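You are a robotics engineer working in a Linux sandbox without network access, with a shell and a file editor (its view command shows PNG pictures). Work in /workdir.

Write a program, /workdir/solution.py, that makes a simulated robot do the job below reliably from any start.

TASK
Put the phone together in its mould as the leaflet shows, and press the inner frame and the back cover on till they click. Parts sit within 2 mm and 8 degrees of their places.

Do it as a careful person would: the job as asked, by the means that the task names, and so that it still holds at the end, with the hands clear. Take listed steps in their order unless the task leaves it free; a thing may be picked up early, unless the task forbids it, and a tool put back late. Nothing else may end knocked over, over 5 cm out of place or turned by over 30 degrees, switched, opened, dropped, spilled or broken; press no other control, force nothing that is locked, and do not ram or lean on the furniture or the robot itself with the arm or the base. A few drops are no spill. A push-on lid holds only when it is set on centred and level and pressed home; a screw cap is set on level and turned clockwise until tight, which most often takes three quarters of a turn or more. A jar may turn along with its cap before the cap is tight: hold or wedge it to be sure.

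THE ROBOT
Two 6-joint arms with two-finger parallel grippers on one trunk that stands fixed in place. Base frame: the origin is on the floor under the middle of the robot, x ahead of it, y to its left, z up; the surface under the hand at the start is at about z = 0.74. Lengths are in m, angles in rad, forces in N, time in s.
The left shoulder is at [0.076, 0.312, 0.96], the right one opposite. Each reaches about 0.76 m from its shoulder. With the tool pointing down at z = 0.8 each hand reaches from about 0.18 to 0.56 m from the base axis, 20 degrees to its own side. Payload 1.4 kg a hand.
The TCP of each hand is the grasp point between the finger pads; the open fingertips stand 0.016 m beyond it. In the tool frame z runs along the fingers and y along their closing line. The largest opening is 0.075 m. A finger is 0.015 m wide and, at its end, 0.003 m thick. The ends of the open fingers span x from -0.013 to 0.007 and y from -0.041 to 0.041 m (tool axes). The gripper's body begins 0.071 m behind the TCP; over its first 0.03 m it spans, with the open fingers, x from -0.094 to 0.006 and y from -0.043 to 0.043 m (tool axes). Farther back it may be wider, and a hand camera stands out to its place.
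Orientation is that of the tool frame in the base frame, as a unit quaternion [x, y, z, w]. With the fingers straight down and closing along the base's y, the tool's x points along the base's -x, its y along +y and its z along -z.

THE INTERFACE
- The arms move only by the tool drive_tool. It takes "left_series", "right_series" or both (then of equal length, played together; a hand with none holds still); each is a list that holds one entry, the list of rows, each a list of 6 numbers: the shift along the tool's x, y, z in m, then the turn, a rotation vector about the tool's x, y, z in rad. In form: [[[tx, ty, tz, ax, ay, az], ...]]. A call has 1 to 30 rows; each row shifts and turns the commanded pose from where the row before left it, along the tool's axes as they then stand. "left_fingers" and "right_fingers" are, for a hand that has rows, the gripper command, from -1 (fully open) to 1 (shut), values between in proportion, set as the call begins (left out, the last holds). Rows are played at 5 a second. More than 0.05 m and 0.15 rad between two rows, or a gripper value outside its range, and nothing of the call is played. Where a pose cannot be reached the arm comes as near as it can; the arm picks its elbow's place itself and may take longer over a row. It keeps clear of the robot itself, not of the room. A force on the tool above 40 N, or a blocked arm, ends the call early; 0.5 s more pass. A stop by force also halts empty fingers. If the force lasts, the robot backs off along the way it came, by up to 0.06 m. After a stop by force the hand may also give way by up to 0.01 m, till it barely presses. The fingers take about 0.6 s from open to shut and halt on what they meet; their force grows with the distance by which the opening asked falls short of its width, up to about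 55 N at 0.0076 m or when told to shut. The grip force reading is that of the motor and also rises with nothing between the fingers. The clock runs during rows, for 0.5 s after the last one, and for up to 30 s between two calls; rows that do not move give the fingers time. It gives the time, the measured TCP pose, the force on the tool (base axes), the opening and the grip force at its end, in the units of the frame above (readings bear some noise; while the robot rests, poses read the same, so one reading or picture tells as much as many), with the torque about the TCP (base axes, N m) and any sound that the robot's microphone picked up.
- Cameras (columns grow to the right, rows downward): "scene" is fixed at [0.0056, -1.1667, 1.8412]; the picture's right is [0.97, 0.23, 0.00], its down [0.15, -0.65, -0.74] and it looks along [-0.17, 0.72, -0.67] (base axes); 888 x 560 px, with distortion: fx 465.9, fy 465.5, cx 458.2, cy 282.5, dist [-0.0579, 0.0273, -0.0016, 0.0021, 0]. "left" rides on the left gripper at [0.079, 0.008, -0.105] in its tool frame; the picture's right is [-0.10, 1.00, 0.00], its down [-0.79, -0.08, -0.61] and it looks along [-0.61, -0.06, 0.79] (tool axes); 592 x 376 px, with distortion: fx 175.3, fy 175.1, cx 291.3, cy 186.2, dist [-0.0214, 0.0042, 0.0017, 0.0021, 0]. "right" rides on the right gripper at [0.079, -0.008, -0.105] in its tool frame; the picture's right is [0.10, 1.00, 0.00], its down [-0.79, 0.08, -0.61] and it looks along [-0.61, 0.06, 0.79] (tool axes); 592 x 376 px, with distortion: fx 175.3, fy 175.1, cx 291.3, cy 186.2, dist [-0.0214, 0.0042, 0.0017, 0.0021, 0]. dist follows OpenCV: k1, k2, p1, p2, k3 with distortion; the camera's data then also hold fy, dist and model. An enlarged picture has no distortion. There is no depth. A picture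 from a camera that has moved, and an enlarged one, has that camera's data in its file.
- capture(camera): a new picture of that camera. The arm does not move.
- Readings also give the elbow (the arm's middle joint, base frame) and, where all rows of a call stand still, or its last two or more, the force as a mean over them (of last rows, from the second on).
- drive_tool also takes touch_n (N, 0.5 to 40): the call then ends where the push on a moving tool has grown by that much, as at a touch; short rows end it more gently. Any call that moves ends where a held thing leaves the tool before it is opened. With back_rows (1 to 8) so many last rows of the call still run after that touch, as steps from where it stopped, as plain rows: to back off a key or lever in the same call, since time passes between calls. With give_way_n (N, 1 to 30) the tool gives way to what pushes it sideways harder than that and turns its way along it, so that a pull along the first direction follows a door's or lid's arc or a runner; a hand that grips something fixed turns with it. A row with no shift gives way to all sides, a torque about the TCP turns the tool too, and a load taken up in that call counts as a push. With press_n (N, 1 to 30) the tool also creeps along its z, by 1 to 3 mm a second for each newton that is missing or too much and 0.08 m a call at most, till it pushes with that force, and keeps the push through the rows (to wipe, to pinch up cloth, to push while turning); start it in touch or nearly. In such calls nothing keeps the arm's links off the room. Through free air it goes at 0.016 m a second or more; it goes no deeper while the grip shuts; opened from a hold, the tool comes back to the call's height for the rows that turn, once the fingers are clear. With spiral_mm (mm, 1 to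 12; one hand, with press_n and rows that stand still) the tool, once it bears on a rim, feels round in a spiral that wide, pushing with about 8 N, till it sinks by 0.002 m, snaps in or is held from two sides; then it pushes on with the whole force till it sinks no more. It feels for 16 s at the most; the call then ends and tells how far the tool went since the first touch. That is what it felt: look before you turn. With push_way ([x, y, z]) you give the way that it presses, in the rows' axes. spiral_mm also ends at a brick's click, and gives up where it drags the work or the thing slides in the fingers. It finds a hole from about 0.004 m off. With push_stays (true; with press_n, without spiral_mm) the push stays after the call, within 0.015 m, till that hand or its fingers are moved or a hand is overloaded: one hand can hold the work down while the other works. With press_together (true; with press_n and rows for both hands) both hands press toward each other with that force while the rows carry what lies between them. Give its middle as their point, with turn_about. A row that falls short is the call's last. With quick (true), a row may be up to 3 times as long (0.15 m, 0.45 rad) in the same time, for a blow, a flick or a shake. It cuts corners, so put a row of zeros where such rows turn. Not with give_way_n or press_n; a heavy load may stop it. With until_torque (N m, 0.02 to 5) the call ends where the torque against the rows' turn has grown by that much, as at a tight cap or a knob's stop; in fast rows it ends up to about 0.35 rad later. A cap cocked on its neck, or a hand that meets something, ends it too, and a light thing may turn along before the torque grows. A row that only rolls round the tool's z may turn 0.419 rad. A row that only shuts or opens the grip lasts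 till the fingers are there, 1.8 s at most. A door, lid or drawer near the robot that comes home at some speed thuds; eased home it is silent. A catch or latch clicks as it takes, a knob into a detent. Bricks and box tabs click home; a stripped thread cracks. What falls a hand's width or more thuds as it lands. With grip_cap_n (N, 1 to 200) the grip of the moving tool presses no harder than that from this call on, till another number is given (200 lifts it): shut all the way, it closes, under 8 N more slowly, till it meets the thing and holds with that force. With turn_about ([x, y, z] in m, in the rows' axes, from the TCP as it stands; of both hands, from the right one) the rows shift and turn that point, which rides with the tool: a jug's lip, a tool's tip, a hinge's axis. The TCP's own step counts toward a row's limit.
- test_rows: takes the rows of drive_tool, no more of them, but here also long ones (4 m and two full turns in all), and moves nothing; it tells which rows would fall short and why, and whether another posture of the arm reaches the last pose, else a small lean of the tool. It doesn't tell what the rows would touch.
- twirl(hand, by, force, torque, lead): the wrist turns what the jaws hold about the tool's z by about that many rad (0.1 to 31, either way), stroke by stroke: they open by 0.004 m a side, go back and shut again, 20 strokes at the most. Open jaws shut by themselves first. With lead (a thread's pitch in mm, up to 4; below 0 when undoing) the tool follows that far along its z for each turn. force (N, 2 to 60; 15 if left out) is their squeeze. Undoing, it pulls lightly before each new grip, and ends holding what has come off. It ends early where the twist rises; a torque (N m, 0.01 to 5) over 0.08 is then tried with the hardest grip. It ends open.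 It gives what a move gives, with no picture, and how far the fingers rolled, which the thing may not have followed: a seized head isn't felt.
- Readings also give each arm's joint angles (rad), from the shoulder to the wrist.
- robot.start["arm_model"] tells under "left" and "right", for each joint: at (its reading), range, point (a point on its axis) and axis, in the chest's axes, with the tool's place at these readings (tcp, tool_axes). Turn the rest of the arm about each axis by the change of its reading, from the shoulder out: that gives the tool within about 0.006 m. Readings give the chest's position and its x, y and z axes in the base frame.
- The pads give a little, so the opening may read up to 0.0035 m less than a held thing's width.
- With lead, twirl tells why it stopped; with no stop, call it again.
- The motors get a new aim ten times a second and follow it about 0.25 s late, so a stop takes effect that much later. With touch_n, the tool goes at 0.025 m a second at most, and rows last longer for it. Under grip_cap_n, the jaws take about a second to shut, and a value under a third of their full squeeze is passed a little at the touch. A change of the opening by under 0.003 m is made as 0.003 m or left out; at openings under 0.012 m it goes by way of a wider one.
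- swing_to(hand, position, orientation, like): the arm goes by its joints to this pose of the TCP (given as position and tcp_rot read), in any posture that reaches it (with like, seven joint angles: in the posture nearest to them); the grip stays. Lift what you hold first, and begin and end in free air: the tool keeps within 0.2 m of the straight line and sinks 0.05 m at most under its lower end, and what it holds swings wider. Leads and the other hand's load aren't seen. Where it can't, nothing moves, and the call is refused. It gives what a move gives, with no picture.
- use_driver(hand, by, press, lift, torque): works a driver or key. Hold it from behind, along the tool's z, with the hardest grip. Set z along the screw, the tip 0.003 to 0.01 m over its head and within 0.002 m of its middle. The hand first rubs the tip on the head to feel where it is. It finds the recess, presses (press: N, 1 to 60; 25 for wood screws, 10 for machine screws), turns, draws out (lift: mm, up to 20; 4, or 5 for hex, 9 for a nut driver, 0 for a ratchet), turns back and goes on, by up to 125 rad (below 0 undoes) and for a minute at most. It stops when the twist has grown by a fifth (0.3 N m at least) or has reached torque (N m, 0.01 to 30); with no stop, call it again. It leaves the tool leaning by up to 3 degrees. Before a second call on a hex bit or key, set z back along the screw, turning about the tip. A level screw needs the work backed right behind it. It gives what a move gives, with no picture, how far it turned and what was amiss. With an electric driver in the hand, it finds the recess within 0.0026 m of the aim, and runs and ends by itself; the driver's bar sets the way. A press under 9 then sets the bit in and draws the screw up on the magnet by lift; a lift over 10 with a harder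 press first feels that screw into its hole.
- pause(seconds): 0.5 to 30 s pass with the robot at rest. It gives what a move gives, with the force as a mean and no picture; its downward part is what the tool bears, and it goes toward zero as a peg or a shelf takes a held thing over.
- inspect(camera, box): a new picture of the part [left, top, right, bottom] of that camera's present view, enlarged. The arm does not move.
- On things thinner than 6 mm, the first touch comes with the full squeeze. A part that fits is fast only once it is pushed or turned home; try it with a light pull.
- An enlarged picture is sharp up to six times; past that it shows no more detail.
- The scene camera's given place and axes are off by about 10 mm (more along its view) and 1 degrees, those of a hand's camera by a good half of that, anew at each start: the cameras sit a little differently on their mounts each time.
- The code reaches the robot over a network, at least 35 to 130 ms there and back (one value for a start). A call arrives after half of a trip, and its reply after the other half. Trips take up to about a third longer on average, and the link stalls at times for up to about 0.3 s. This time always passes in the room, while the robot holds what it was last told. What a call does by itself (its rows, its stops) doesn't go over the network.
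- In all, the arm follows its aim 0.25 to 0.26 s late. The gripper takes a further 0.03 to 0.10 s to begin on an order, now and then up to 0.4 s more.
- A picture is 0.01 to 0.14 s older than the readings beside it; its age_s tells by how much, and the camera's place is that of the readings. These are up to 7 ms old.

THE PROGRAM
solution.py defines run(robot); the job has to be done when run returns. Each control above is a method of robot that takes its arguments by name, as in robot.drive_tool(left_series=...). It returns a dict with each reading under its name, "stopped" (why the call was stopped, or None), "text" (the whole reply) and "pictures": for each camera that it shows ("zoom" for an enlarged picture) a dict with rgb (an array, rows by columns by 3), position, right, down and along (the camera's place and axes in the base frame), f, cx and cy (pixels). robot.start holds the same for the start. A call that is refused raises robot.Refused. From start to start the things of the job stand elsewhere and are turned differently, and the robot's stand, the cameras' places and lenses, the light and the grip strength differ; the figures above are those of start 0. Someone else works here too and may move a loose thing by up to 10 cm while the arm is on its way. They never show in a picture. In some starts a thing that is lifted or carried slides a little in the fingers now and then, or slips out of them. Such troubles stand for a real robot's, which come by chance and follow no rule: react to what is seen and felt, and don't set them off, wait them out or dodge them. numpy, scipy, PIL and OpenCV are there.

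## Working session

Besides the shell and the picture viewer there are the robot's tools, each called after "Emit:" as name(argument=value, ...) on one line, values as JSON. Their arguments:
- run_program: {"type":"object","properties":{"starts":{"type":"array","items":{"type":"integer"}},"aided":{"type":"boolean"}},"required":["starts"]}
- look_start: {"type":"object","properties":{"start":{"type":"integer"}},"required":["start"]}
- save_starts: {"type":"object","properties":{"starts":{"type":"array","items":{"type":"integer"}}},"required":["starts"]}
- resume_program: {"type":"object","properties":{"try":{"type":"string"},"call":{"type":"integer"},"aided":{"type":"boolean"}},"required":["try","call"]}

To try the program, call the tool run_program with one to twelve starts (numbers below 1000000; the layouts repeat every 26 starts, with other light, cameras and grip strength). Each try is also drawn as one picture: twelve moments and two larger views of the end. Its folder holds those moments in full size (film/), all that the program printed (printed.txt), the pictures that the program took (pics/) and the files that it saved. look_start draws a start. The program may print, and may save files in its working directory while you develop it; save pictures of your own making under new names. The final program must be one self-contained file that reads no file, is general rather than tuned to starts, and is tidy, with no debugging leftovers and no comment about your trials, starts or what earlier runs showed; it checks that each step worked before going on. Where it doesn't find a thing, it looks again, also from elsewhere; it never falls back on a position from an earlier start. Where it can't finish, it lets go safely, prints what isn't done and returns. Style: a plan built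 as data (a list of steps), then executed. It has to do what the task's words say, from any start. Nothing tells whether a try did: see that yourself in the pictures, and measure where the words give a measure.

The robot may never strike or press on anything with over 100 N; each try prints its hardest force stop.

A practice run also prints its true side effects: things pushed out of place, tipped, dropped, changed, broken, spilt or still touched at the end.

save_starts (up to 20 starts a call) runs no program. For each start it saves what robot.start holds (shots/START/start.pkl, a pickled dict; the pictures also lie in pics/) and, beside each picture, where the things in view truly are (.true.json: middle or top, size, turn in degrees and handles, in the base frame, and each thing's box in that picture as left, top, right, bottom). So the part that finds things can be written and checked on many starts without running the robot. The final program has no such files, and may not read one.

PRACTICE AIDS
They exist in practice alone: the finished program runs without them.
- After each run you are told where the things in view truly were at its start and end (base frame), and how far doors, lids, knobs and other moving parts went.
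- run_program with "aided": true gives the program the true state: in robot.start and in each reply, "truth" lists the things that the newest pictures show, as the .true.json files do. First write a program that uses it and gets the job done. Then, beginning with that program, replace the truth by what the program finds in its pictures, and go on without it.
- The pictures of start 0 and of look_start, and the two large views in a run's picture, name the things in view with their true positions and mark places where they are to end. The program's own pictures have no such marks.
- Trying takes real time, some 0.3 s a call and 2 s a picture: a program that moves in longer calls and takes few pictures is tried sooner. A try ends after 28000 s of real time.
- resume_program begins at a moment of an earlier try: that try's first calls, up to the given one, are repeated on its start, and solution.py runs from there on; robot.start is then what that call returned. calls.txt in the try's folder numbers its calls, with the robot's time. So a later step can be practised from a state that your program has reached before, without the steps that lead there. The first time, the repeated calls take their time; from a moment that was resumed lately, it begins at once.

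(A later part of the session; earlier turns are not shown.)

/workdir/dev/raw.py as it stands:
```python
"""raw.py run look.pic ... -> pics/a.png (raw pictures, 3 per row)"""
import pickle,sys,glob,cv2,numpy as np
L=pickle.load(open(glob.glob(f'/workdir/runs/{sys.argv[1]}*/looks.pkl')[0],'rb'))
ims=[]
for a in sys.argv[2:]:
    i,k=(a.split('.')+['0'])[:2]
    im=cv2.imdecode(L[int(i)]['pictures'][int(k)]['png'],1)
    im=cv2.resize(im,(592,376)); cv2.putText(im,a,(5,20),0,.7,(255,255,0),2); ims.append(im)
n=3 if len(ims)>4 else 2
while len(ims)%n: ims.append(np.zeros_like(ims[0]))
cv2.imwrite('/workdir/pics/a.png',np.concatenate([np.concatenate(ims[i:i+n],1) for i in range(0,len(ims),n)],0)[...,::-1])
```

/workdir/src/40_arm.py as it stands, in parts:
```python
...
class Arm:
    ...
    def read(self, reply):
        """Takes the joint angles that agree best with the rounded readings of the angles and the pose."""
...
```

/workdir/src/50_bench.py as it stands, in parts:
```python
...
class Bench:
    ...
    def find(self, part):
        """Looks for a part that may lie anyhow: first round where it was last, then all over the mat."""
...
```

Emit:
run_program(starts=[364,365,366,369,371,372,374,375,376,377,385,386])

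```text
start 364: the program ran to its end; ended at 983 s after 727 calls; force stops 0; side effects: none; picture: runs/090_start364/film.png
truly, at the start (base frame, m): green logic board middle [0.388, -0.065, 0.752], turned -87.0 degrees; yellow charging board middle [0.388, 0.225, 0.752], turned -94.0 degrees; large rear camera middle [0.448, -0.055, 0.753], turned -84.0 degrees; small rear camera middle [0.448, -0.115, 0.753], turned -92.0 degrees; tiny selfie camera middle [0.403, -0.12, 0.752], turned -87.0 degrees; earpiece middle [0.363, -0.12, 0.752], turned -94.0 degrees; loudspeaker middle [0.388, 0.285, 0.752], turned -84.0 degrees; slim battery middle [0.551, 0.085, 0.752], turned -87.0 degrees; dark blue inner frame middle [0.548, 0.233, 0.752], turned -90.0 degrees; orange back cover middle [0.548, -0.063, 0.752], turned -90.0 degrees; stripped phone chassis middle [0.443, 0.085, 0.755], turned -90.0 degrees; aluminium phone mould middle [0.443, 0.085, 0.753], turned -90.0 degrees; blue parts mat middle [0.463, 0.085, 0.745], turned -90.0 degrees; phone leaflet middle [0.743, -0.023, 0.873], turned -82.0 degrees
truly, at the end (base frame, m): green logic board middle [0.432, 0.04, 0.757], turned -90.0 degrees; yellow charging board middle [0.46, 0.144, 0.758], turned -91.0 degrees; large rear camera middle [0.464, 0.022, 0.758], turned -90.0 degrees; small rear camera middle [0.464, 0.04, 0.758], turned -90.0 degrees; tiny selfie camera middle [0.403, -0.12, 0.752], turned -87.0 degrees; earpiece middle [0.366, -0.105, 0.745], turned -103.0 degrees; loudspeaker middle [0.388, 0.285, 0.752], turned -84.0 degrees; slim battery middle [0.551, 0.085, 0.752], turned -87.0 degrees; dark blue inner frame middle [0.548, 0.233, 0.752], turned -90.0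 degrees; orange back cover middle [0.548, -0.063, 0.752], turned -90.0 degrees; red phone middle [0.651, -0.56, 0.807], turned -90.0 degrees
Trouble: the right arm was stopped: stopped in row 3 (right hand): the held thing left the tool; the commanded pose is now the measured one
Trouble: there is no way to take the earpiece
Trouble: there is no way to take the earpiece
Trouble: there is no way to take the earpiece
Trouble: there is no way to take the earpiece
Trouble: there is no way to take the earpiece
Trouble: there is no way to take the earpiece
Trouble: there is no way to take the earpiece
Trouble: there is no way to take the earpiece
Not done: lay the earpiece in; lay the selfie camera in; lay the motor in; lay the loudspeaker in; lay the battery in; check the parts at the camera end; check the other parts; nudge the loudspeaker clear of the frame's corner; lay the inner frame on; press the inner frame on; lay the back cover on; press the back cover on; take the hands away

start 365: the program ran to its end; ended at 1064 s after 684 calls; force stops 0; side effects: none; picture: runs/090_start365/film.png
truly, at the start (base frame, m): green logic board middle [0.388, -0.115, 0.752], turned -87.0 degrees; yellow charging board middle [0.388, 0.175, 0.752], turned -94.0 degrees; large rear camera middle [0.448, -0.105, 0.753], turned -84.0 degrees; small rear camera middle [0.448, -0.165, 0.753], turned -92.0 degrees; earpiece middle [0.363, -0.17, 0.752], turned -94.0 degrees; loudspeaker middle [0.388, 0.235, 0.752], turned -84.0 degrees; slim battery middle [0.551, 0.035, 0.752], turned -87.0 degrees; dark blue inner frame middle [0.548, 0.183, 0.752], turned -90.0 degrees; orange back cover middle [0.548, -0.113, 0.752], turned -90.0 degrees; stripped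 phone chassis middle [0.443, 0.035, 0.755], turned -90.0 degrees; aluminium phone mould middle [0.443, 0.035, 0.753], turned -90.0 degrees; blue parts mat middle [0.463, 0.035, 0.745], turned -90.0 degrees
truly, at the end (base frame, m): green logic board middle [0.432, -0.01, 0.757], turned -90.0 degrees; yellow charging board middle [0.46, 0.094, 0.758], turned -90.0 degrees; large rear camera middle [0.464, -0.029, 0.758], turned -90.0 degrees; small rear camera middle [0.464, -0.01, 0.758], turned -90.0 degrees; earpiece middle [0.422, -0.032, 0.757], turned -90.0 degrees; loudspeaker middle [0.422, 0.094, 0.758], turned -90.0 degrees; slim battery middle [0.443, 0.043, 0.758], turned -90.0 degrees; dark blue inner frame middle [0.443, 0.035, 0.759], turned -90.0 degrees; orange back cover middle [0.443, 0.035, 0.763], turned -90.0 degrees
The phone is put together.

start 366: the program ran to its end; ended at 1107 s after 706 calls; force stops 0; side effects: none; picture: runs/090_start366/film.png
truly, at the start (base frame, m): green logic board middle [0.388, -0.015, 0.752], turned -87.0 degrees; yellow charging board middle [0.388, 0.275, 0.752], turned -94.0 degrees; large rear camera middle [0.448, -0.005, 0.753], turned -84.0 degrees; small rear camera middle [0.448, -0.065, 0.753], turned -92.0 degrees; earpiece middle [0.363, -0.07, 0.752], turned -94.0 degrees; loudspeaker middle [0.388, 0.335, 0.752], turned -84.0 degrees; slim battery middle [0.551, 0.135, 0.752], turned -87.0 degrees; dark blue inner frame middle [0.548, 0.283, 0.752], turned -90.0 degrees; orange back cover middle [0.548, -0.013, 0.752], turned -90.0 degrees; stripped phone chassis middle [0.443, 0.135, 0.755], turned -90.0 degrees; aluminium phone mould middle [0.443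, 0.135, 0.753], turned -90.0 degrees; blue parts mat middle [0.463, 0.135, 0.745], turned -90.0 degrees; red phone middle [0.651, -0.51, 0.807], turned -90.0 degrees; blue phone middle [0.651, -0.588, 0.807], turned -90.0 degrees
truly, at the end (base frame, m): green logic board middle [0.433, 0.09, 0.757], turned -90.0 degrees; yellow charging board middle [0.46, 0.194, 0.758], turned -90.0 degrees; large rear camera middle [0.465, 0.071, 0.758], turned -90.0 degrees; small rear camera middle [0.464, 0.09, 0.758], turned -90.0 degrees; earpiece middle [0.423, 0.067, 0.757], turned -90.0 degrees; loudspeaker middle [0.422, 0.194, 0.758], turned -90.0 degrees; slim battery middle [0.443, 0.143, 0.758], turned -90.0 degrees; dark blue inner frame middle [0.443, 0.135, 0.759], turned -90.0 degrees; orange back cover middle [0.443, 0.135, 0.763], turned -90.0 degrees; stripped phone chassis middle [0.443, 0.135, 0.755], turned -90.0 degrees; aluminium phone mould middle [0.443, 0.135, 0.753], turned -90.0 degrees; blue parts mat middle [0.463, 0.135, 0.745], turned -90.0 degrees; red phone middle [0.651, -0.51, 0.807], turned -90.0 degrees
Trouble: the fingers have a poor hold on the battery
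The phone is put together.

start 369: the program ran to its end; ended at 1099 s after 757 calls; force stops 0; side effects: none; picture: runs/090_start369/film.png
truly, at the start (base frame, m): green logic board middle [0.338, -0.165, 0.752], turned -87.0 degrees; yellow charging board middle [0.338, 0.125, 0.752], turned -94.0 degrees; large rear camera middle [0.398, -0.155, 0.753], turned -84.0 degrees; small rear camera middle [0.398, -0.215, 0.753], turned -92.0 degrees; tiny selfie camera middle [0.353, -0.22, 0.752], turned -87.0 degrees; earpiece middle [0.313, -0.22, 0.752], turned -94.0 degrees; loudspeaker middle [0.338, 0.185, 0.752], turned -84.0 degrees; vibration motor middle [0.398, 0.125, 0.752], turned -92.0 degrees; slim battery middle [0.501, -0.015, 0.752], turned -87.0 degrees; dark blue inner frame middle [0.498, 0.133, 0.752], turned -90.0 degrees; orange back cover middle [0.498, -0.163, 0.752], turned -90.0 degrees; stripped phone chassis middle [0.393, -0.015, 0.755], turned -90.0 degrees; aluminium phone mould middle [0.393, -0.015, 0.753], turned -90.0 degrees; blue parts mat middle [0.413, -0.015, 0.745], turned -90.0 degrees; phone leaflet middle [0.673, 0.044, 0.873], turned -91.0 degrees
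truly, at the end (base frame, m): green logic board middle [0.382, -0.06, 0.757], turned -90.0 degrees; yellow charging board middle [0.41, 0.043, 0.758], turned -90.0 degrees; large rear camera middle [0.415, -0.079, 0.758], turned -90.0 degrees; small rear camera middle [0.415, -0.06, 0.758], turned -90.0 degrees; loudspeaker middle [0.372, 0.043, 0.758], turned -90.0 degrees; slim battery middle [0.394, -0.008, 0.758], turned -90.0 degrees; dark blue inner frame middle [0.393, -0.015, 0.759], turned -90.0 degrees; orange back cover middle [0.393, -0.015, 0.763], turned -90.0 degrees; red phone middle [0.601, -0.66, 0.807], turned -90.0 degrees
Trouble: the charging board is not where it was
Trouble: the fingers have a poor hold on the battery
The phone is put together.

start 371: the program ran to its end; ended at 1184 s after 772 calls; force stops 0; side effects: none; picture: runs/090_start371/film.png
truly, at the start (base frame, m): green logic board middle [0.388, -0.015, 0.752], turned -87.0 degrees; yellow charging board middle [0.388, 0.275, 0.752], turned -94.0 degrees; large rear camera middle [0.448, -0.005, 0.753], turned -84.0 degrees; small rear camera middle [0.448, -0.065, 0.753], turned -92.0 degrees; earpiece middle [0.363, -0.07, 0.752], turned -94.0 degrees; loudspeaker middle [0.388, 0.335, 0.752], turned -84.0 degrees; slim battery middle [0.551, 0.135, 0.752], turned -87.0 degrees; dark blue inner frame middle [0.548, 0.283, 0.752], turned -90.0 degrees; orange back cover middle [0.548, -0.013, 0.752], turned -90.0 degrees; stripped phone chassis middle [0.443, 0.135, 0.755], turned -90.0 degrees; aluminium phone mould middle [0.443, 0.135, 0.753], turned -90.0 degrees; blue parts mat middle [0.463, 0.135, 0.745], turned -90.0 degrees
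truly, at the end (base frame, m): green logic board middle [0.432, 0.09, 0.757], turned -90.0 degrees; yellow charging board middle [0.46, 0.194, 0.758], turned -90.0 degrees; large rear camera middle [0.463, 0.071, 0.758], turned -90.0 degrees; small rear camera middle [0.464, 0.09, 0.758], turned -90.0 degrees; earpiece middle [0.421, 0.068, 0.757], turned -90.0 degrees; loudspeaker middle [0.422, 0.194, 0.758], turned -90.0 degrees; slim battery middle [0.443, 0.143, 0.758], turned -90.0 degrees; dark blue inner frame middle [0.443, 0.135, 0.759], turned -90.0 degrees; orange back cover middle [0.443, 0.135, 0.763], turned -90.0 degrees; stripped phone chassis middle [0.443, 0.135, 0.755], turned -90.0 degrees; aluminium phone mould middle [0.443, 0.135, 0.753], turned -90.0 degrees; blue parts mat middle [0.463, 0.135, 0.745], turned -90.0 degrees; red phone middle [0.651, -0.51, 0.807], turned -90.0 degrees
Trouble: the fingers did not shut on the earpiece
Trouble: the selfie camera is not where it was
The phone is put together.

start 372: the program ran to its end; ended at 1008 s after 649 calls; force stops 0; side effects: none; picture: runs/090_start372/film.png
truly, at the start (base frame, m): green logic board middle [0.338, -0.165, 0.752], turned -87.0 degrees; yellow charging board middle [0.338, 0.125, 0.752], turned -94.0 degrees; large rear camera middle [0.398, -0.155, 0.753], turned -84.0 degrees; small rear camera middle [0.398, -0.215, 0.753], turned -92.0 degrees; earpiece middle [0.313, -0.22, 0.752], turned -94.0 degrees; loudspeaker middle [0.338, 0.185, 0.752], turned -84.0 degrees; slim battery middle [0.501, -0.015, 0.752], turned -87.0 degrees; dark blue inner frame middle [0.498, 0.133, 0.752], turned -90.0 degrees; orange back cover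 middle [0.498, -0.163, 0.752], turned -90.0 degrees; stripped phone chassis middle [0.393, -0.015, 0.755], turned -90.0 degrees; aluminium phone mould middle [0.393, -0.015, 0.753], turned -90.0 degrees; blue parts mat middle [0.413, -0.015, 0.745], turned -90.0 degrees
truly, at the end (base frame, m): green logic board middle [0.382, -0.06, 0.757], turned -90.0 degrees; yellow charging board middle [0.41, 0.044, 0.758], turned -90.0 degrees; large rear camera middle [0.414, -0.079, 0.758], turned -90.0 degrees; small rear camera middle [0.414, -0.06, 0.758], turned -90.0 degrees; earpiece middle [0.372, -0.083, 0.757], turned -90.0 degrees; loudspeaker middle [0.372, 0.044, 0.758], turned -90.0 degrees; slim battery middle [0.393, -0.007, 0.758], turned -90.0 degrees; dark blue inner frame middle [0.393, -0.015, 0.759], turned -90.0 degrees; orange back cover middle [0.393, -0.015, 0.763], turned -90.0 degrees; red phone middle [0.601, -0.66, 0.807], turned -90.0 degrees
The phone is put together.

start 374: the program ran to its end; ended at 1047 s after 666 calls; force stops 0; side effects: none; picture: runs/090_start374/film.png
truly, at the start (base frame, m): green logic board middle [0.388, -0.115, 0.752], turned -87.0 degrees; yellow charging board middle [0.388, 0.175, 0.752], turned -94.0 degrees; large rear camera middle [0.448, -0.105, 0.753], turned -84.0 degrees; small rear camera middle [0.448, -0.165, 0.753], turned -92.0 degrees; earpiece middle [0.363, -0.17, 0.752], turned -94.0 degrees; loudspeaker middle [0.388, 0.235, 0.752], turned -84.0 degrees; slim battery middle [0.551, 0.035, 0.752], turned -87.0 degrees; dark blue inner frame middle [0.548, 0.183, 0.752], turned -90.0 degrees; orange back cover middle [0.548, -0.113, 0.752], turned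 -90.0 degrees; stripped phone chassis middle [0.443, 0.035, 0.755], turned -90.0 degrees; aluminium phone mould middle [0.443, 0.035, 0.753], turned -90.0 degrees; blue parts mat middle [0.463, 0.035, 0.745], turned -90.0 degrees; phone leaflet middle [0.733, -0.017, 0.873], turned -91.0 degrees
truly, at the end (base frame, m): green logic board middle [0.431, -0.009, 0.757], turned -90.0 degrees; yellow charging board middle [0.46, 0.095, 0.758], turned -91.0 degrees; large rear camera middle [0.463, -0.027, 0.758], turned -90.0 degrees; small rear camera middle [0.463, -0.009, 0.758], turned -91.0 degrees; earpiece middle [0.421, -0.031, 0.757], turned -90.0 degrees; loudspeaker middle [0.422, 0.095, 0.758], turned -90.0 degrees; slim battery middle [0.443, 0.044, 0.758], turned -90.0 degrees; dark blue inner frame middle [0.443, 0.036, 0.759], turned -90.0 degrees; orange back cover middle [0.443, 0.036, 0.763], turned -90.0 degrees
The phone is put together.

start 375: the program ran to its end; ended at 1131 s after 724 calls; force stops 0; side effects: none; picture: runs/090_start375/film.png
truly, at the start (base frame, m): green logic board middle [0.388, -0.115, 0.752], turned -87.0 degrees; yellow charging board middle [0.388, 0.175, 0.752], turned -94.0 degrees; large rear camera middle [0.448, -0.105, 0.753], turned -84.0 degrees; small rear camera middle [0.448, -0.165, 0.753], turned -92.0 degrees; earpiece middle [0.363, -0.17, 0.752], turned -94.0 degrees; loudspeaker middle [0.388, 0.235, 0.752], turned -84.0 degrees; slim battery middle [0.551, 0.035, 0.752], turned -87.0 degrees; dark blue inner frame middle [0.548, 0.183, 0.752], turned -90.0 degrees; orange back cover middle [0.548, -0.113, 0.752], turned -90.0 degrees; stripped phone chassis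 middle [0.443, 0.035, 0.755], turned -90.0 degrees; aluminium phone mould middle [0.443, 0.035, 0.753], turned -90.0 degrees; blue parts mat middle [0.463, 0.035, 0.745], turned -90.0 degrees
truly, at the end (base frame, m): green logic board middle [0.432, -0.01, 0.757], turned -90.0 degrees; yellow charging board middle [0.46, 0.093, 0.758], turned -90.0 degrees; large rear camera middle [0.464, -0.029, 0.758], turned -90.0 degrees; small rear camera middle [0.464, -0.01, 0.758], turned -90.0 degrees; earpiece middle [0.422, -0.033, 0.757], turned -91.0 degrees; loudspeaker middle [0.422, 0.094, 0.758], turned -90.0 degrees; slim battery middle [0.444, 0.042, 0.758], turned -90.0 degrees; dark blue inner frame middle [0.443, 0.035, 0.759], turned -90.0 degrees; orange back cover middle [0.443, 0.035, 0.763], turned -90.0 degrees
The phone is put together.

start 376: the program ran to its end; ended at 877 s after 633 calls; force stops 0; side effects: none; picture: runs/090_start376/film.png
truly, at the start (base frame, m): green logic board middle [0.497, 0.193, 0.752], turned -42.0 degrees; yellow charging board middle [0.292, 0.398, 0.752], turned -49.0 degrees; large rear camera middle [0.532, 0.243, 0.753], turned -39.0 degrees; small rear camera middle [0.575, 0.2, 0.753], turned -47.0 degrees; earpiece middle [0.518, 0.136, 0.752], turned -49.0 degrees; loudspeaker middle [0.25, 0.441, 0.752], turned -39.0 degrees; vibration motor middle [0.334, 0.441, 0.752], turned -47.0 degrees; slim battery middle [0.506, 0.414, 0.752], turned -42.0 degrees; dark blue inner frame middle [0.4, 0.517, 0.752], turned -45.0 degrees; orange back cover middle [0.609, 0.308, 0.752], turned -45.0 degrees; stripped phone chassis middle [0.43, 0.338, 0.755], turned -45.0 degrees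; aluminium phone mould middle [0.43, 0.338, 0.753], turned -45.0 degrees; blue parts mat middle [0.444, 0.352, 0.745], turned -45.0 degrees
truly, at the end (base frame, m): green logic board middle [0.454, 0.298, 0.757], turned -45.0 degrees; yellow charging board middle [0.4, 0.391, 0.758], turned -45.0 degrees; large rear camera middle [0.49, 0.307, 0.758], turned -45.0 degrees; loudspeaker middle [0.373, 0.365, 0.758], turned -45.0 degrees; vibration motor middle [0.385, 0.377, 0.757], turned -49.0 degrees; slim battery middle [0.424, 0.344, 0.758], turned -45.0 degrees; dark blue inner frame middle [0.43, 0.338, 0.759], turned -45.0 degrees; orange back cover middle [0.43, 0.338, 0.763], turned -45.0 degrees; stripped phone chassis middle [0.43, 0.338, 0.755], turned -45.0 degrees; aluminium phone mould middle [0.43, 0.338, 0.753], turned -45.0 degrees; blue parts mat middle [0.444, 0.352, 0.745], turned -45.0 degrees
The phone is put together.

start 377: the program ran to its end; ended at 999 s after 675 calls; force stops 0; side effects: none; picture: runs/090_start377/film.png
truly, at the start (base frame, m): green logic board middle [0.388, -0.115, 0.752], turned -87.0 degrees; yellow charging board middle [0.388, 0.175, 0.752], turned -94.0 degrees; large rear camera middle [0.448, -0.105, 0.753], turned -84.0 degrees; small rear camera middle [0.448, -0.165, 0.753], turned -92.0 degrees; earpiece middle [0.363, -0.17, 0.752], turned -94.0 degrees; loudspeaker middle [0.388, 0.235, 0.752], turned -84.0 degrees; slim battery middle [0.551, 0.035, 0.752], turned -87.0 degrees; dark blue inner frame middle [0.548, 0.183, 0.752], turned -90.0 degrees; orange back cover middle [0.548, -0.113, 0.752], turned -90.0 degrees; stripped phone chassis middle [0.443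, 0.035, 0.755], turned -90.0 degrees; aluminium phone mould middle [0.443, 0.035, 0.753], turned -90.0 degrees; blue parts mat middle [0.463, 0.035, 0.745], turned -90.0 degrees
truly, at the end (base frame, m): green logic board middle [0.432, -0.01, 0.757], turned -90.0 degrees; yellow charging board middle [0.46, 0.094, 0.758], turned -90.0 degrees; large rear camera middle [0.464, -0.028, 0.758], turned -90.0 degrees; small rear camera middle [0.464, -0.01, 0.758], turned -90.0 degrees; earpiece middle [0.422, -0.033, 0.757], turned -90.0 degrees; loudspeaker middle [0.422, 0.094, 0.758], turned -90.0 degrees; slim battery middle [0.443, 0.043, 0.758], turned -90.0 degrees; dark blue inner frame middle [0.443, 0.035, 0.759], turned -90.0 degrees; orange back cover middle [0.443, 0.035, 0.763], turned -90.0 degrees
Trouble: the fingers did not shut on the back cover
The phone is put together.

start 385: the program ran to its end; ended at 964 s after 671 calls; force stops 0; side effects: none; picture: runs/090_start385/film.png
truly, at the start (base frame, m): green logic board middle [0.388, -0.065, 0.752], turned -87.0 degrees; yellow charging board middle [0.388, 0.225, 0.752], turned -94.0 degrees; large rear camera middle [0.448, -0.055, 0.753], turned -84.0 degrees; small rear camera middle [0.448, -0.115, 0.753], turned -92.0 degrees; earpiece middle [0.363, -0.12, 0.752], turned -94.0 degrees; loudspeaker middle [0.388, 0.285, 0.752], turned -84.0 degrees; slim battery middle [0.551, 0.085, 0.752], turned -87.0 degrees; dark blue inner frame middle [0.548, 0.233, 0.752], turned -90.0 degrees; orange back cover middle [0.548, -0.063, 0.752], turned -90.0 degrees; stripped phone chassis middle [0.443, 0.085, 0.755], turned -90.0 degrees; aluminium phone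 mould middle [0.443, 0.085, 0.753], turned -90.0 degrees; blue parts mat middle [0.463, 0.085, 0.745], turned -90.0 degrees
truly, at the end (base frame, m): green logic board middle [0.432, 0.04, 0.757], turned -90.0 degrees; yellow charging board middle [0.46, 0.143, 0.758], turned -90.0 degrees; large rear camera middle [0.463, 0.021, 0.758], turned -90.0 degrees; small rear camera middle [0.464, 0.04, 0.758], turned -90.0 degrees; earpiece middle [0.422, 0.017, 0.757], turned -90.0 degrees; loudspeaker middle [0.422, 0.144, 0.758], turned -90.0 degrees; slim battery middle [0.443, 0.093, 0.758], turned -90.0 degrees; dark blue inner frame middle [0.443, 0.085, 0.759], turned -90.0 degrees; orange back cover middle [0.443, 0.085, 0.763], turned -90.0 degrees; red phone middle [0.651, -0.56, 0.807], turned -90.0 degrees
Trouble: the left arm was stopped: stopped in row 6 (left hand): the held thing left the tool; the commanded pose is now the measured one
Trouble: the left arm was stopped: stopped in row 8 (left hand): the held thing left the tool; the commanded pose is now the measured one
The phone is put together.

start 386: the program ran to its end; ended at 833 s after 586 calls; force stops 0; side effects: none; picture: runs/090_start386/film.png
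truly, at the start (base frame, m): green logic board middle [0.388, -0.165, 0.752], turned -87.0 degrees; yellow charging board middle [0.388, 0.125, 0.752], turned -94.0 degrees; large rear camera middle [0.448, -0.155, 0.753], turned -84.0 degrees; small rear camera middle [0.448, -0.215, 0.753], turned -92.0 degrees; earpiece middle [0.363, -0.22, 0.752], turned -94.0 degrees; loudspeaker middle [0.388, 0.185, 0.752], turned -84.0 degrees; slim battery middle [0.551, -0.015, 0.752], turned -87.0 degrees; dark blue inner frame middle [0.548, 0.133, 0.752], turned -90.0 degrees; orange back cover middle [0.548, -0.163, 0.752], turned -90.0 degrees; stripped phone chassis middle [0.443, -0.015, 0.755], turned -90.0 degrees; aluminium phone mould middle [0.443, -0.015, 0.753], turned -90.0 degrees; blue parts mat middle [0.463, -0.015, 0.745], turned -90.0 degrees
truly, at the end (base frame, m): green logic board middle [0.433, -0.061, 0.757], turned -90.0 degrees; yellow charging board middle [0.459, 0.044, 0.758], turned -90.0 degrees; large rear camera middle [0.465, -0.079, 0.758], turned -90.0 degrees; small rear camera middle [0.465, -0.061, 0.758], turned -90.0 degrees; earpiece middle [0.423, -0.083, 0.757], turned -90.0 degrees; loudspeaker middle [0.421, 0.043, 0.758], turned -90.0 degrees; slim battery middle [0.443, -0.008, 0.758], turned -90.0 degrees; dark blue inner frame middle [0.443, -0.016, 0.759], turned -90.0 degrees; orange back cover middle [0.443, -0.016, 0.763], turned -90.0 degrees
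The phone is put together.
```

```bash
cd /workdir; grep -A40 "^PICK earpiece" runs/090_start364/log.txt | head -48 | cut -c1-260
```

```text
PICK earpiece right spot [0.00 0.00 0.25 0.00 0.00 180.00] roll/pitch [ 0. -6.] elbows (1.92 1.04) cost 7.76 cpu 0.48 c 242
  L47r t373 c246 tip [206.2 -99.4  20.6] d [ 1.  -0.1 -1.2] all 0.79/174 mat 1.00/124 !mou 0.48/31 !mou 0.52/33 ear 0.77/77 [204.96 -99.97 -3.20 0.00 0.00 -3.89] 
  AIM right c 247
  L48r t379 c251 tip [ 205.2 -101.8    0.1] d [ 0.3 -0.1 -0.3] all 0.82/140 mat 1.00/107 !mou 0.35/11 !mou 0.35/11 !ear 0.68/68 [204.98 -99.99 -3.24 0.00 0.01 -3.85] ear 0.75/75 [205.04 -100.02 -3.20 0.00 0.00 -3.13] 
  L49r t382 c254 tip [ 204.2 -101.    -2.3] d [-0.9 -0.2  0.2] all 0.85/141 mat 1.00/105 !mou 0.36/10 !mou 0.36/10 !rul 0.31/4 ear 0.75/75 [205.03 -100.01 -3.20 0.00 0.00 -3.05] 
  HOPS 2 first [ 0.7 -1.8 -1.4] rms [0.9 0.8 0.3] bias [-0.1 -0.1 -0.1 -0.1 -0.2 -0.2]
  CLOSED at [-0.02 1.08 -0.17 0.11 0.10 -0.14] opening 14.50 of 15 kick [-0.1 -0.   0.1]
  L50r t386 c258 tip [ 204.3 -100.9   -2.3] d [0.2 0.1 0. ] all 0.99/133 mat 1.00/112 mou 1.00/22 !ear 0.55/45 [204.89 -100.80 -2.14 7.44 0.63 -1.85] ear 0.67/55 [204.55 -101.04 -2.54 5.04 0.65 1.42] 
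     held 0.74/37 14.50 [-0.13 0.00 0.22 0.00 -0.14 -0.00] to seat [136.88 -60.28 -4.54 5.04 0.64 1.35]
  IN HAND [-0.56 0.01 -0.73 5.13 0.86 -4.55]
  AIM right c 260
TROUBLE the right arm was stopped: stopped in row 3 (right hand): the held thing left the tool; the commanded pose is now the measured one c 261
  RELEASE earpiece [91.92 -29.65 40.55 0.25 0.07 0.93] spare 4.00 c 261
     kick [ 0.1  0.1 -0.2]
STATE earpiece 262
  L51r t396 c269 tip [ 177.8 -102.7  149.3] d [-1.6 -1.7  0.7] all 0.89/591 mat 1.00/361 mou 0.87/146 -+rul 0.83/74 
cand earpiece ((0.53 193.00 -103.87 12.92 -11.86) (0.49 67.85 -23.61 1.41 -89.05) (0.47 66.15 -8.85 -8.06 -0.19))
TROUBLE the earpiece is not where it was c 271
  L52r t396 c271 tip [ 177.8 -102.8  149.5] d [-0.  -0.1  0.2] all 0.82/543 mat 1.00/361 !mou 0.47/101 !mou 0.67/110 -+rul 0.84/75 !ear 0.52/52 [193.30 -104.90 17.65 2.11 2.90 -12.07] !ear 0.52/52 [193.32 -104.94 17.81 2.00 2.90 -12.15] 
  L53r t403 c274 tip [ 66.9 -14.7  33.4] d [2.8 2.7 0.2] mou 0.74/511 !ear 0.72/42 [65.17 -28.95 -4.84 -0.96 -0.29 -89.70] ear 0.72/42 [65.55 -29.32 -4.03 -1.36 -0.96 -89.88] 
TROUBLE the earpiece is not where it was c 277
  L54r t406 c277 tip [ 18.3 -65.2  31. ] d [ 0.2  0.3 -1. ] mou 0.77/579 !ear 0.50/25 [65.05 -28.94 -5.07 -1.56 -0.36 -89.65] !ear 0.54/27 [66.11 -29.99 -3.78 -1.77 -0.84 -89.34] 
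  L55l t418 c285 tip [-21.7 -35.1 146.3] d [ 1.3 -0.6 -0.5] all 0.93/882 mat 1.00/346 mou 0.96/301 ++++rul 1.00/65 
  L56l t422 c291 tip [-146.3  -34.4  150.6] d [-0.  -0.1  0.3] all 0.89/941 mat 0.97/399 mou 0.95/293 -+--+rul 1.00/89 
  L57r t430 c298 tip [161.5 -40.5 148.2] d [-2.3 -2.5  1.2] all 0.88/719 mat 1.00/382 mou 0.93/220 +-+rul 0.69/61 
cand earpiece ((0.58 4.57 72.04 -4.60 3.35) (0.54 190.50 -97.54 -3.98 -12.76) (0.53 9.33 104.66 -15.58 92.50))
TROUBLE the earpiece is not where it was c 302
  L58l t443 c302 tip [ 0.7 76.9 27.3] d [-2.  -0.9 -0.2] all 0.84/389 mat 0.97/141 mou 0.94/145 ++ 
TROUBLE the earpiece is not where it was c 307
  L59r t455 c307 tip [187.  -90.2  28.8] d [ 1.2  1.4 -0.8] all 0.99/299 mat 1.00/233 mou 0.93/68 rul 0.81/72 !ear 0.53/53 [189.74 -97.53 -10.52 0.54 2.38 -12.07] !ear 0.52/52 [189.73 -97.51 -10.58 0.42 2.36 -11.92] 
  L60l t464 c315 tip [-194.1 -125.2  147. ] d [0.6 1.8 0.4] all 0.89/720 mat 0.97/389 mou 0.94/190 +++rul 1.00/89 
  L61l t468 c321 tip [ -20.9 -117.8  147.1] d [-0.4  0.1 -0.5] all 0.88/947 mat 1.00/382 mou 0.96/289 +++++rul 0.97/84 
  L62r t476 c328 tip [ 207.3 -125.2  147.8] d [-1.  -1.   0.1] all 0.94/470 mat 1.00/314 mou 0.95/127 -rul 0.91/81 
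cand earpiece ((0.54 73.96 -55.54 -0.89 -88.50) (0.52 67.00 -54.84 -2.93 -89.35) (0.51 188.74 -95.34 -17.14 -12.57))
  L63r t483 c331 tip [ 69.8 -46.4  31.5] d [ 2.7  1.5 -0.7] mou 0.78/453 ear 0.88/29 [73.79 -55.90 -0.97 -0.70 0.43 -89.62] 
  L64r t486 c334 tip [127.8 -12.6  31.4] d [-2.7 -0.6  0.7] mou 0.66/302 ear 0.94/30 [73.85 -55.88 -0.83 1.32 0.93 -89.91] 
TROUBLE there is no way to take the earpiece c 334
STATE earpiece 334
  L65r t490 c340 tip [102.3 -87.5 150.9] d [ 0.9 -0.6 -0.3] all 0.90/736 mat 1.00/371 mou 0.95/233 -+rul 0.82/73 
cand earpiece ((0.55 189.68 -98.10 -6.04 -12.51) (0.52 76.29 -52.00 -2.90 1.49) (0.51 74.17 10.55 -10.74 -0.12))
  L66r t495 c343 tip [182.9 -88.4  30.3] d [0.  0.6 0.2] all 0.97/302 mat 1.00/233 mou 0.94/73 rul 0.81/72 !ear 0.58/58 [191.46 -99.25 -1.47 0.18 -2.54 -12.50] ear 0.58/58 [191.49 -99.30 -1.31 0.20 -2.52 -12.47] 
```

```bash
cd /workdir; for s in 385 371 377 366 369; do echo "== $s"; grep -B9 -A3 "^TROUBLE" runs/090_start$s/log.txt | grep "PICK\|CLOSED\|IN HAND\|TROUBLE\|HOPS\|held\|RELEASE\|SLID\|kick" | cut -c1-190; done
```

```text
== 385
  HOPS 4 first [-1.7 -0.9 -1.6] rms [1.  0.7 1.5] bias [-0.1 -0.  -0.1 -0.  -0.1 -0. ]
  CLOSED at [-0.53 -0.10 0.03 -0.06 0.19 0.03] opening 29.40 of 30 kick [ 0.5 -0.3  0.4]
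  CLOSED at [-0.31 0.05 -0.03 2.76 0.55 -0.13] opening 29.20 of 30 kick [-0.1  0.2  0. ]
     held 1.00/116 29.20 [0.05 0.01 -0.11 0.01 0.18 0.01] to seat [105.09 -43.72 -4.56 0.54 -2.84 3.22]
  IN HAND [-0.45 0.07 0.10 2.79 0.62 -0.15]
TROUBLE the left arm was stopped: stopped in row 6 (left hand): the held thing left the tool; the commanded pose is now the measured one c 59
  RELEASE logic board [3.55 -0.03 27.47 0.43 0.00 0.08] spare 4.00 c 59
     kick [-0.2  0.3  0. ]
  HOPS 4 first [-0.6 -1.  -0.1] rms [0.2 0.5 0.7] bias [-0.  -0.  -0.1  0.1 -0.2  0.1]
  CLOSED at [0.85 0.63 -0.23 0.08 -0.17 0.06] opening 69.50 of 70 kick [ 0.5 -0.3 -0.2]
  CLOSED at [0.72 0.25 -0.21 0.10 -0.17 0.07] opening 69.10 of 70 kick [-0.7  0.2 -0. ]
     held 0.99/98 69.10 [-0.08 0.01 -0.01 -0.01 -0.05 0.03] to seat [7.41 108.90 -5.24 -0.02 0.20 3.32]
  IN HAND [0.62 0.27 -0.17 -0.15 -0.19 0.06]
TROUBLE the left arm was stopped: stopped in row 8 (left hand): the held thing left the tool; the commanded pose is now the measured one c 469
  RELEASE battery [0.60 7.41 26.11 0.21 -0.28 0.27] spare 4.00 c 469
     kick [ 0.7 -0.4 -0.2]
== 371
PICK earpiece left spot [-2.55 0.00 0.14 0.00 0.00 0.00] roll/pitch [ 0. -9.] elbows (1.17 1.53) cost 9.48 cpu 0.58 c 241
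  HOPS 6 first [-0.7 -0.4  0.8] rms [0.9 0.9 1.6] bias [ 0.   0.  -0.3  0.  -0.1  0.1]
  CLOSED at [0.69 -0.93 0.33 -0.05 0.17 -0.11] opening 16.00 of 15 kick [-0.2  0.3  0. ]
TROUBLE the fingers did not shut on the earpiece c 259
PICK selfie camera left spot [0.00 0.00 -0.65 0.00 0.00 0.00] roll/pitch [  0. -18.] elbows (1.19 1.56) cost 9.19 cpu 1.13 c 384
  HOPS 10 first [-0.9  0.5 -1. ] rms [1.1 0.7 1.9] bias [ 0.  -0.1 -0.   0.  -0.1  0. ]
  CLOSED at [0.33 0.57 0.08 0.13 -0.05 0.23] opening 7.10 of 8 kick [ 0.2 -0.6 -0.1]
TROUBLE the selfie camera is not where it was c 412
== 377
PICK back cover right spot [0.00 0.00 -2.00 0.00 0.00 180.00] roll/pitch [  0. -15.] elbows (0.92 1.09) cost 13.37 cpu 3.69 c 575
  HOPS 7 first [-1.7 -0.6  1.4] rms [1.1 1.1 2. ] bias [-0.1 -0.1 -0.3  0.  -0.  -0.1]
  CLOSED at [1.23 0.13 0.26 -0.20 -0.08 0.14] opening 21.90 of 68 kick [-0.4  1.1  8.6]
TROUBLE the fingers did not shut on the back cover c 594
== 366
  HOPS 14 first [-0.6 -2.2 -2. ] rms [0.6 1.3 1.9] bias [-0.  -0.3  0.2 -0.4 -0.2 -0.2]
  CLOSED at [-0.41 -0.20 0.30 0.11 0.00 -0.02] opening 55.70 of 56 kick [-0.1 -0.6 -1.9]
TROUBLE the fingers have a poor hold on the battery c 476
== 369
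PICK charging board left spot [-0.00 -11.20 -0.70 0.00 0.00 90.00] roll/pitch [ 0. -0.] elbows (1.92 1.28) cost 10.06 cpu 0.52 c 89
  HOPS 2 first [-0.1 -2.4 -0.6] rms [0.3 0.1 0.3] bias [-0.1 -0.2  0.1 -0.3  0.1 -0.1]
  CLOSED at [0.01 0.66 -0.29 0.02 -0.04 0.05] opening 23.20 of 24 kick [ 0.2 -0.4 -0.4]
  CLOSED at [-1.91 -2.42 -0.86 -3.23 0.67 7.94] opening 23.20 of 24 kick [-0.1  0.  -0. ]
TROUBLE the charging board is not where it was c 109
  HOPS 8 first [ 2.2 -2.3 -4.6] rms [0.8 1.1 1.8] bias [ 0.  -0.1 -0.  -0.1 -0.   0.1]
  CLOSED at [-0.50 -0.09 -0.51 -0.11 0.24 0.06] opening 69.50 of 70 kick [ 0.9 -2.3 -2.8]
TROUBLE the fingers have a poor hold on the battery c 523
```

```bash
cd /workdir; python3 dev/raw.py 090_start364 50.1 59.1 66.1 64.1; sed -n '/L66r/,$p' runs/090_start364/log.txt | cut -c1-230 | head -40
```

```text
  L66r t495 c343 tip [182.9 -88.4  30.3] d [0.  0.6 0.2] all 0.97/302 mat 1.00/233 mou 0.94/73 rul 0.81/72 !ear 0.58/58 [191.46 -99.25 -1.47 0.18 -2.54 -12.50] ear 0.58/58 [191.49 -99.30 -1.31 0.20 -2.52 -12.47] 
TROUBLE the earpiece is not where it was c 346
  L67r t498 c346 tip [146.4 -26.   30.8] d [-0.4 -0.3  0.4] all 0.86/488 mat 0.94/276 mou 0.86/176 +rul 0.81/66 !ear 0.34/34 [190.44 -97.69 -6.34 -0.61 -6.47 -12.51] !ear 0.46/51 [189.48 -97.46 -1.63 -0.07 -7.98 -12.32] 
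  L68r t501 c349 tip [ 71.9 -41.9  31.6] d [ 1.5  1.3 -0.9] mou 0.70/430 ear 0.81/26 [76.51 -52.14 -3.01 -0.64 0.13 0.34] 
  L69r t504 c352 tip [ 24.7 -92.6  30.6] d [ 0.7 -0.4 -1. ] mou 0.78/575 ear 0.75/12 [77.09 -52.76 -0.97 -1.47 0.43 0.50] 
TROUBLE there is no way to take the earpiece c 352
STATE earpiece 352
  L70r t508 c358 tip [102.7 -86.8 150. ] d [-2.2 -1.   1.4] all 0.89/733 mat 0.94/352 mou 0.95/231 +-+rul 0.73/65 
cand earpiece ((0.54 189.81 -98.05 -6.27 -12.33) (0.51 67.54 -23.31 1.45 -89.46) (0.51 76.45 -52.07 -2.51 0.69))
TROUBLE the earpiece is not where it was c 361
  L71r t513 c361 tip [183.6 -87.8  30.8] d [ 0.4 -0.6 -0.3] all 0.98/304 mat 1.00/235 mou 0.93/71 rul 0.79/70 !ear 0.50/50 [189.43 -97.19 -11.49 0.30 2.82 -12.34] !ear 0.48/48 [189.39 -97.10 -11.74 0.32 2.70 -12.40] 
  L72r t517 c364 tip [ 63.6 -14.7  33.5] d [1.3 2.7 0.7] mou 0.69/503 ear 0.79/42 [65.78 -28.34 -5.91 0.48 -0.31 -90.19] 
TROUBLE the earpiece is not where it was c 367
  L73r t520 c367 tip [ 15.8 -65.8  29.8] d [ 0.7  0.  -1.1] mou 0.75/568 !ear 0.50/25 [65.98 -28.59 -5.39 0.24 -0.62 -90.22] !ear 0.50/25 [66.03 -27.29 -4.88 -0.03 -0.98 -90.30] 
  L74l t532 c375 tip [-22.2 -35.7 147.4] d [-0.1 -0.2  0.1] all 0.94/900 mat 1.00/348 mou 0.96/300 ++++rul 1.00/65 
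  L75l t536 c381 tip [-146.3  -35.   150. ] d [0.  0.6 0.3] all 0.89/826 mat 0.97/399 mou 0.95/292 -+--rul 1.00/89 
  L76r t544 c388 tip [157.  -39.1 149.8] d [-2.6 -1.7  1.4] all 0.90/737 mat 1.00/381 mou 0.92/219 +-+rul 0.84/75 
cand earpiece ((0.58 4.65 72.21 -4.85 3.34) (0.53 190.35 -97.58 -3.69 -13.15) (0.52 9.56 105.04 -16.09 92.78))
TROUBLE the earpiece is not where it was c 392
  L77l t558 c392 tip [ 1.3 76.2 28.5] d [-0.8 -0.8  0.2] all 0.89/415 mat 1.00/146 mou 0.93/144 ++ 
  L78l t562 c398 tip [-192.1 -125.1  149.9] d [0.1 0.4 0.1] all 0.91/743 mat 0.97/392 mou 0.93/194 +++rul 1.00/89 
  L79l t566 c404 tip [ -19.9 -118.2  146.6] d [ 1.2  0.  -0.6] all 0.90/968 mat 1.00/382 mou 0.97/292 +++++rul 0.86/74 
  L80r t575 c411 tip [ 212.8 -126.4  145.1] d [ 1.7  0.3 -0.9] all 0.96/477 mat 0.99/308 mou 0.93/115 +rul 0.96/85 
cand earpiece ((0.52 72.73 -56.50 1.33 -88.06) (0.48 67.44 -54.37 -3.97 -89.41) (0.47 69.39 -20.42 -4.19 -91.49))
  L81r t582 c414 tip [ 66.  -46.9  32.9] d [-0.1  0.4  0.2] mou 0.84/493 !ear 0.74/20 [72.73 -56.43 0.70 -0.84 0.82 -89.37] ear 0.74/20 [72.73 -56.44 0.74 -0.41 0.41 -89.69] 
  L82r t585 c417 tip [112.6   3.5  36.4] d [-1.6 -0.6  0.2] mou 0.72/429 !ear 0.68/23 [72.40 -55.87 -0.90 -0.08 0.83 -89.82] ear 0.65/22 [72.94 -55.88 -0.06 -0.47 0.37 -89.75] 
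TROUBLE there is no way to take the earpiece c 417
STATE earpiece 417
  L83r t588 c423 tip [101.3 -88.  149.1] d [ 0.3 -1.1 -0. ] all 0.87/708 mat 0.95/353 mou 0.95/233 -+rul 0.76/68 
cand earpiece ((0.55 189.76 -97.96 -6.17 -12.39) (0.52 75.97 -51.49 -4.31 0.85) (0.47 74.62 10.96 -9.25 0.27))
TROUBLE the earpiece is not where it was c 426
  L84r t594 c426 tip [184.4 -88.2  31. ] d [0.8 0.9 0. ] all 0.98/301 mat 1.00/234 mou 0.93/69 rul 0.79/70 !ear 0.46/46 [189.37 -96.94 -12.14 0.12 2.32 -12.33] !ear 0.46/46 [189.34 -96.91 -12.21 0.19 2.63 -12.36] 
  L85r t597 c429 tip [ 68.  -39.9  32. ] d [ 0.9  1.2 -0.1] mou 0.80/467 ear 0.82/27 [76.21 -51.76 -4.05 -0.33 -0.03 0.16] 
TROUBLE the earpiece is not where it was c 432
  L86r t600 c432 tip [ 21.5 -92.1  29.4] d [ 0.9 -0.2 -1.5] mou 0.79/581 !ear 0.12/2 [76.24 -51.80 -3.90 -0.28 0.01 0.15] !ear 0.62/10 [76.75 -51.09 -3.44 -1.15 0.09 0.28] 
  L87l t613 c440 tip [-22.6 -35.6 144.8] d [-1.2  0.1  0.2] all 0.93/879 mat 1.00/347 mou 0.96/301 ++++rul 1.00/66 
  L88l t617 c446 tip [-145.2  -34.5  149.9] d [ 1.1 -0.3  0.2] all 0.88/932 mat 0.97/402 mou 0.94/290 -+--+rul 1.00/89 
  L89r t625 c453 tip [159.6 -39.6 150.1] d [-2.6 -0.9  2.2] all 0.90/735 mat 1.00/383 mou 0.93/221 +-+rul 0.80/71 
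cand earpiece ((0.56 4.45 71.77 -4.12 3.42) (0.55 -76.40 -53.54 -2.48 -1.20) (0.54 190.38 -97.58 -3.08 -13.10))
TROUBLE the earpiece is not where it was c 457
```

View /workdir/pics/a.png

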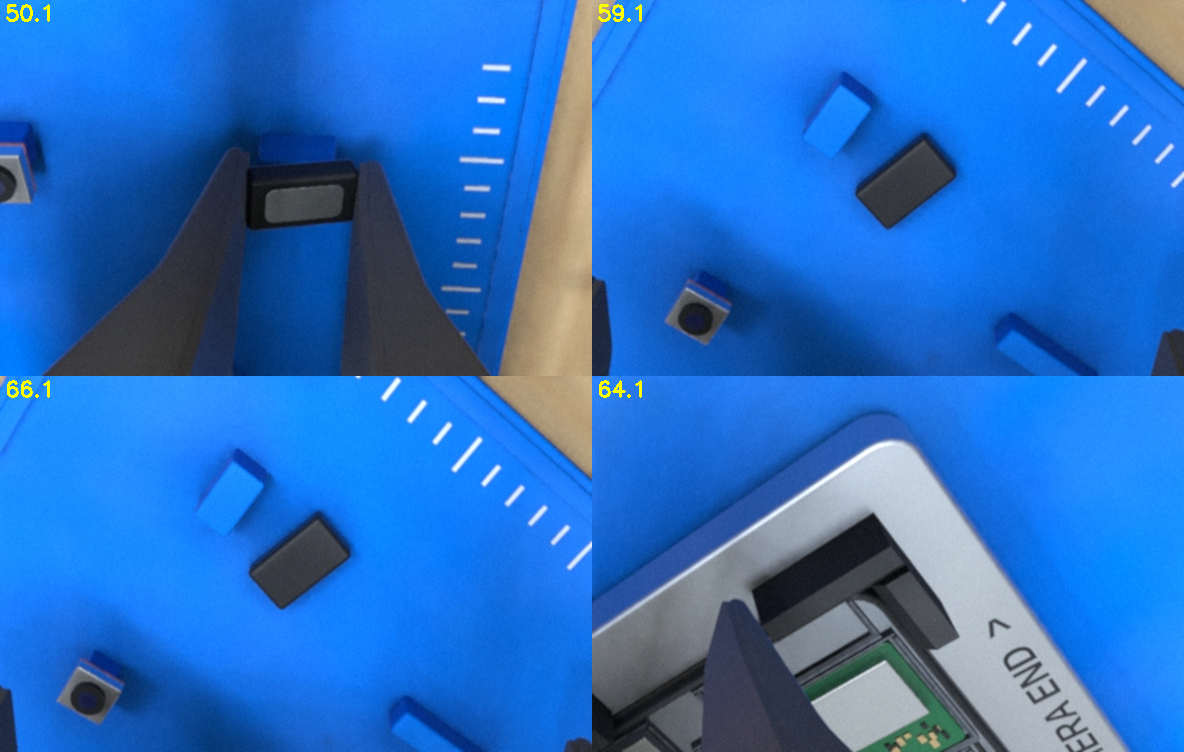

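```bash
cd /workdir; python3 - <<'E'
import glob,re
n=0
for r in sorted(glob.glob('runs/0[4-9]*')):
    try: L=open(r+'/log.txt').read().split('\n'); P=open(r+'/printed.txt').read()
    except: continue
    if 'put together' not in P and 'Not done' not in P: continue
    if not any(l.startswith('STATE logic') for l in L): continue
    n+=1
    for i,l in enumerate(L):
        if l.startswith('TROUBLE') and ('left the tool' in l or 'has slipped' in l):
            rel=next((x for x in L[i:i+3] if 'RELEASE' in x),None)
            if not rel: continue
            c=next((x for x in L[i:i+8] if x.startswith('cand')),'')
            print(r[5:],'OK ' if 'put together' in P else 'BAD',re.sub(r'the (left|right) arm was stopped: stopped in|\(.* hand\): the held.*one','',l[8:]),rel[10:55],c[c.find('('):][:36])
print(n)
E
```

```text
046_start144 OK   row 11  c 410 battery [0.76 0.06 11.62 -0.25 -0.42 0.12] sp ((0.68 -7.87 -19.11 1.58 -0.14) (0.5
080_start352 BAD  row 9  c 57 logic board [2.82 -1.01 24.89 -0.11 -0.03 0.0 ((0.77 48.54 -28.72 4.63 -0.09) (0.3
090_start364 BAD  row 3  c 261 earpiece [91.92 -29.65 40.55 0.25 0.07 0.93]  ((0.53 193.00 -103.87 12.92 -11.86) 
090_start385 OK   row 6  c 59 logic board [3.55 -0.03 27.47 0.43 0.00 0.08] ((0.77 59.98 -31.34 4.46 -13.81) (0.
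090_start385 OK   row 8  c 469 battery [0.60 7.41 26.11 0.21 -0.28 0.27] spa ((0.77 -9.50 1.22 8.27 -1.05) (0.46 
88
```

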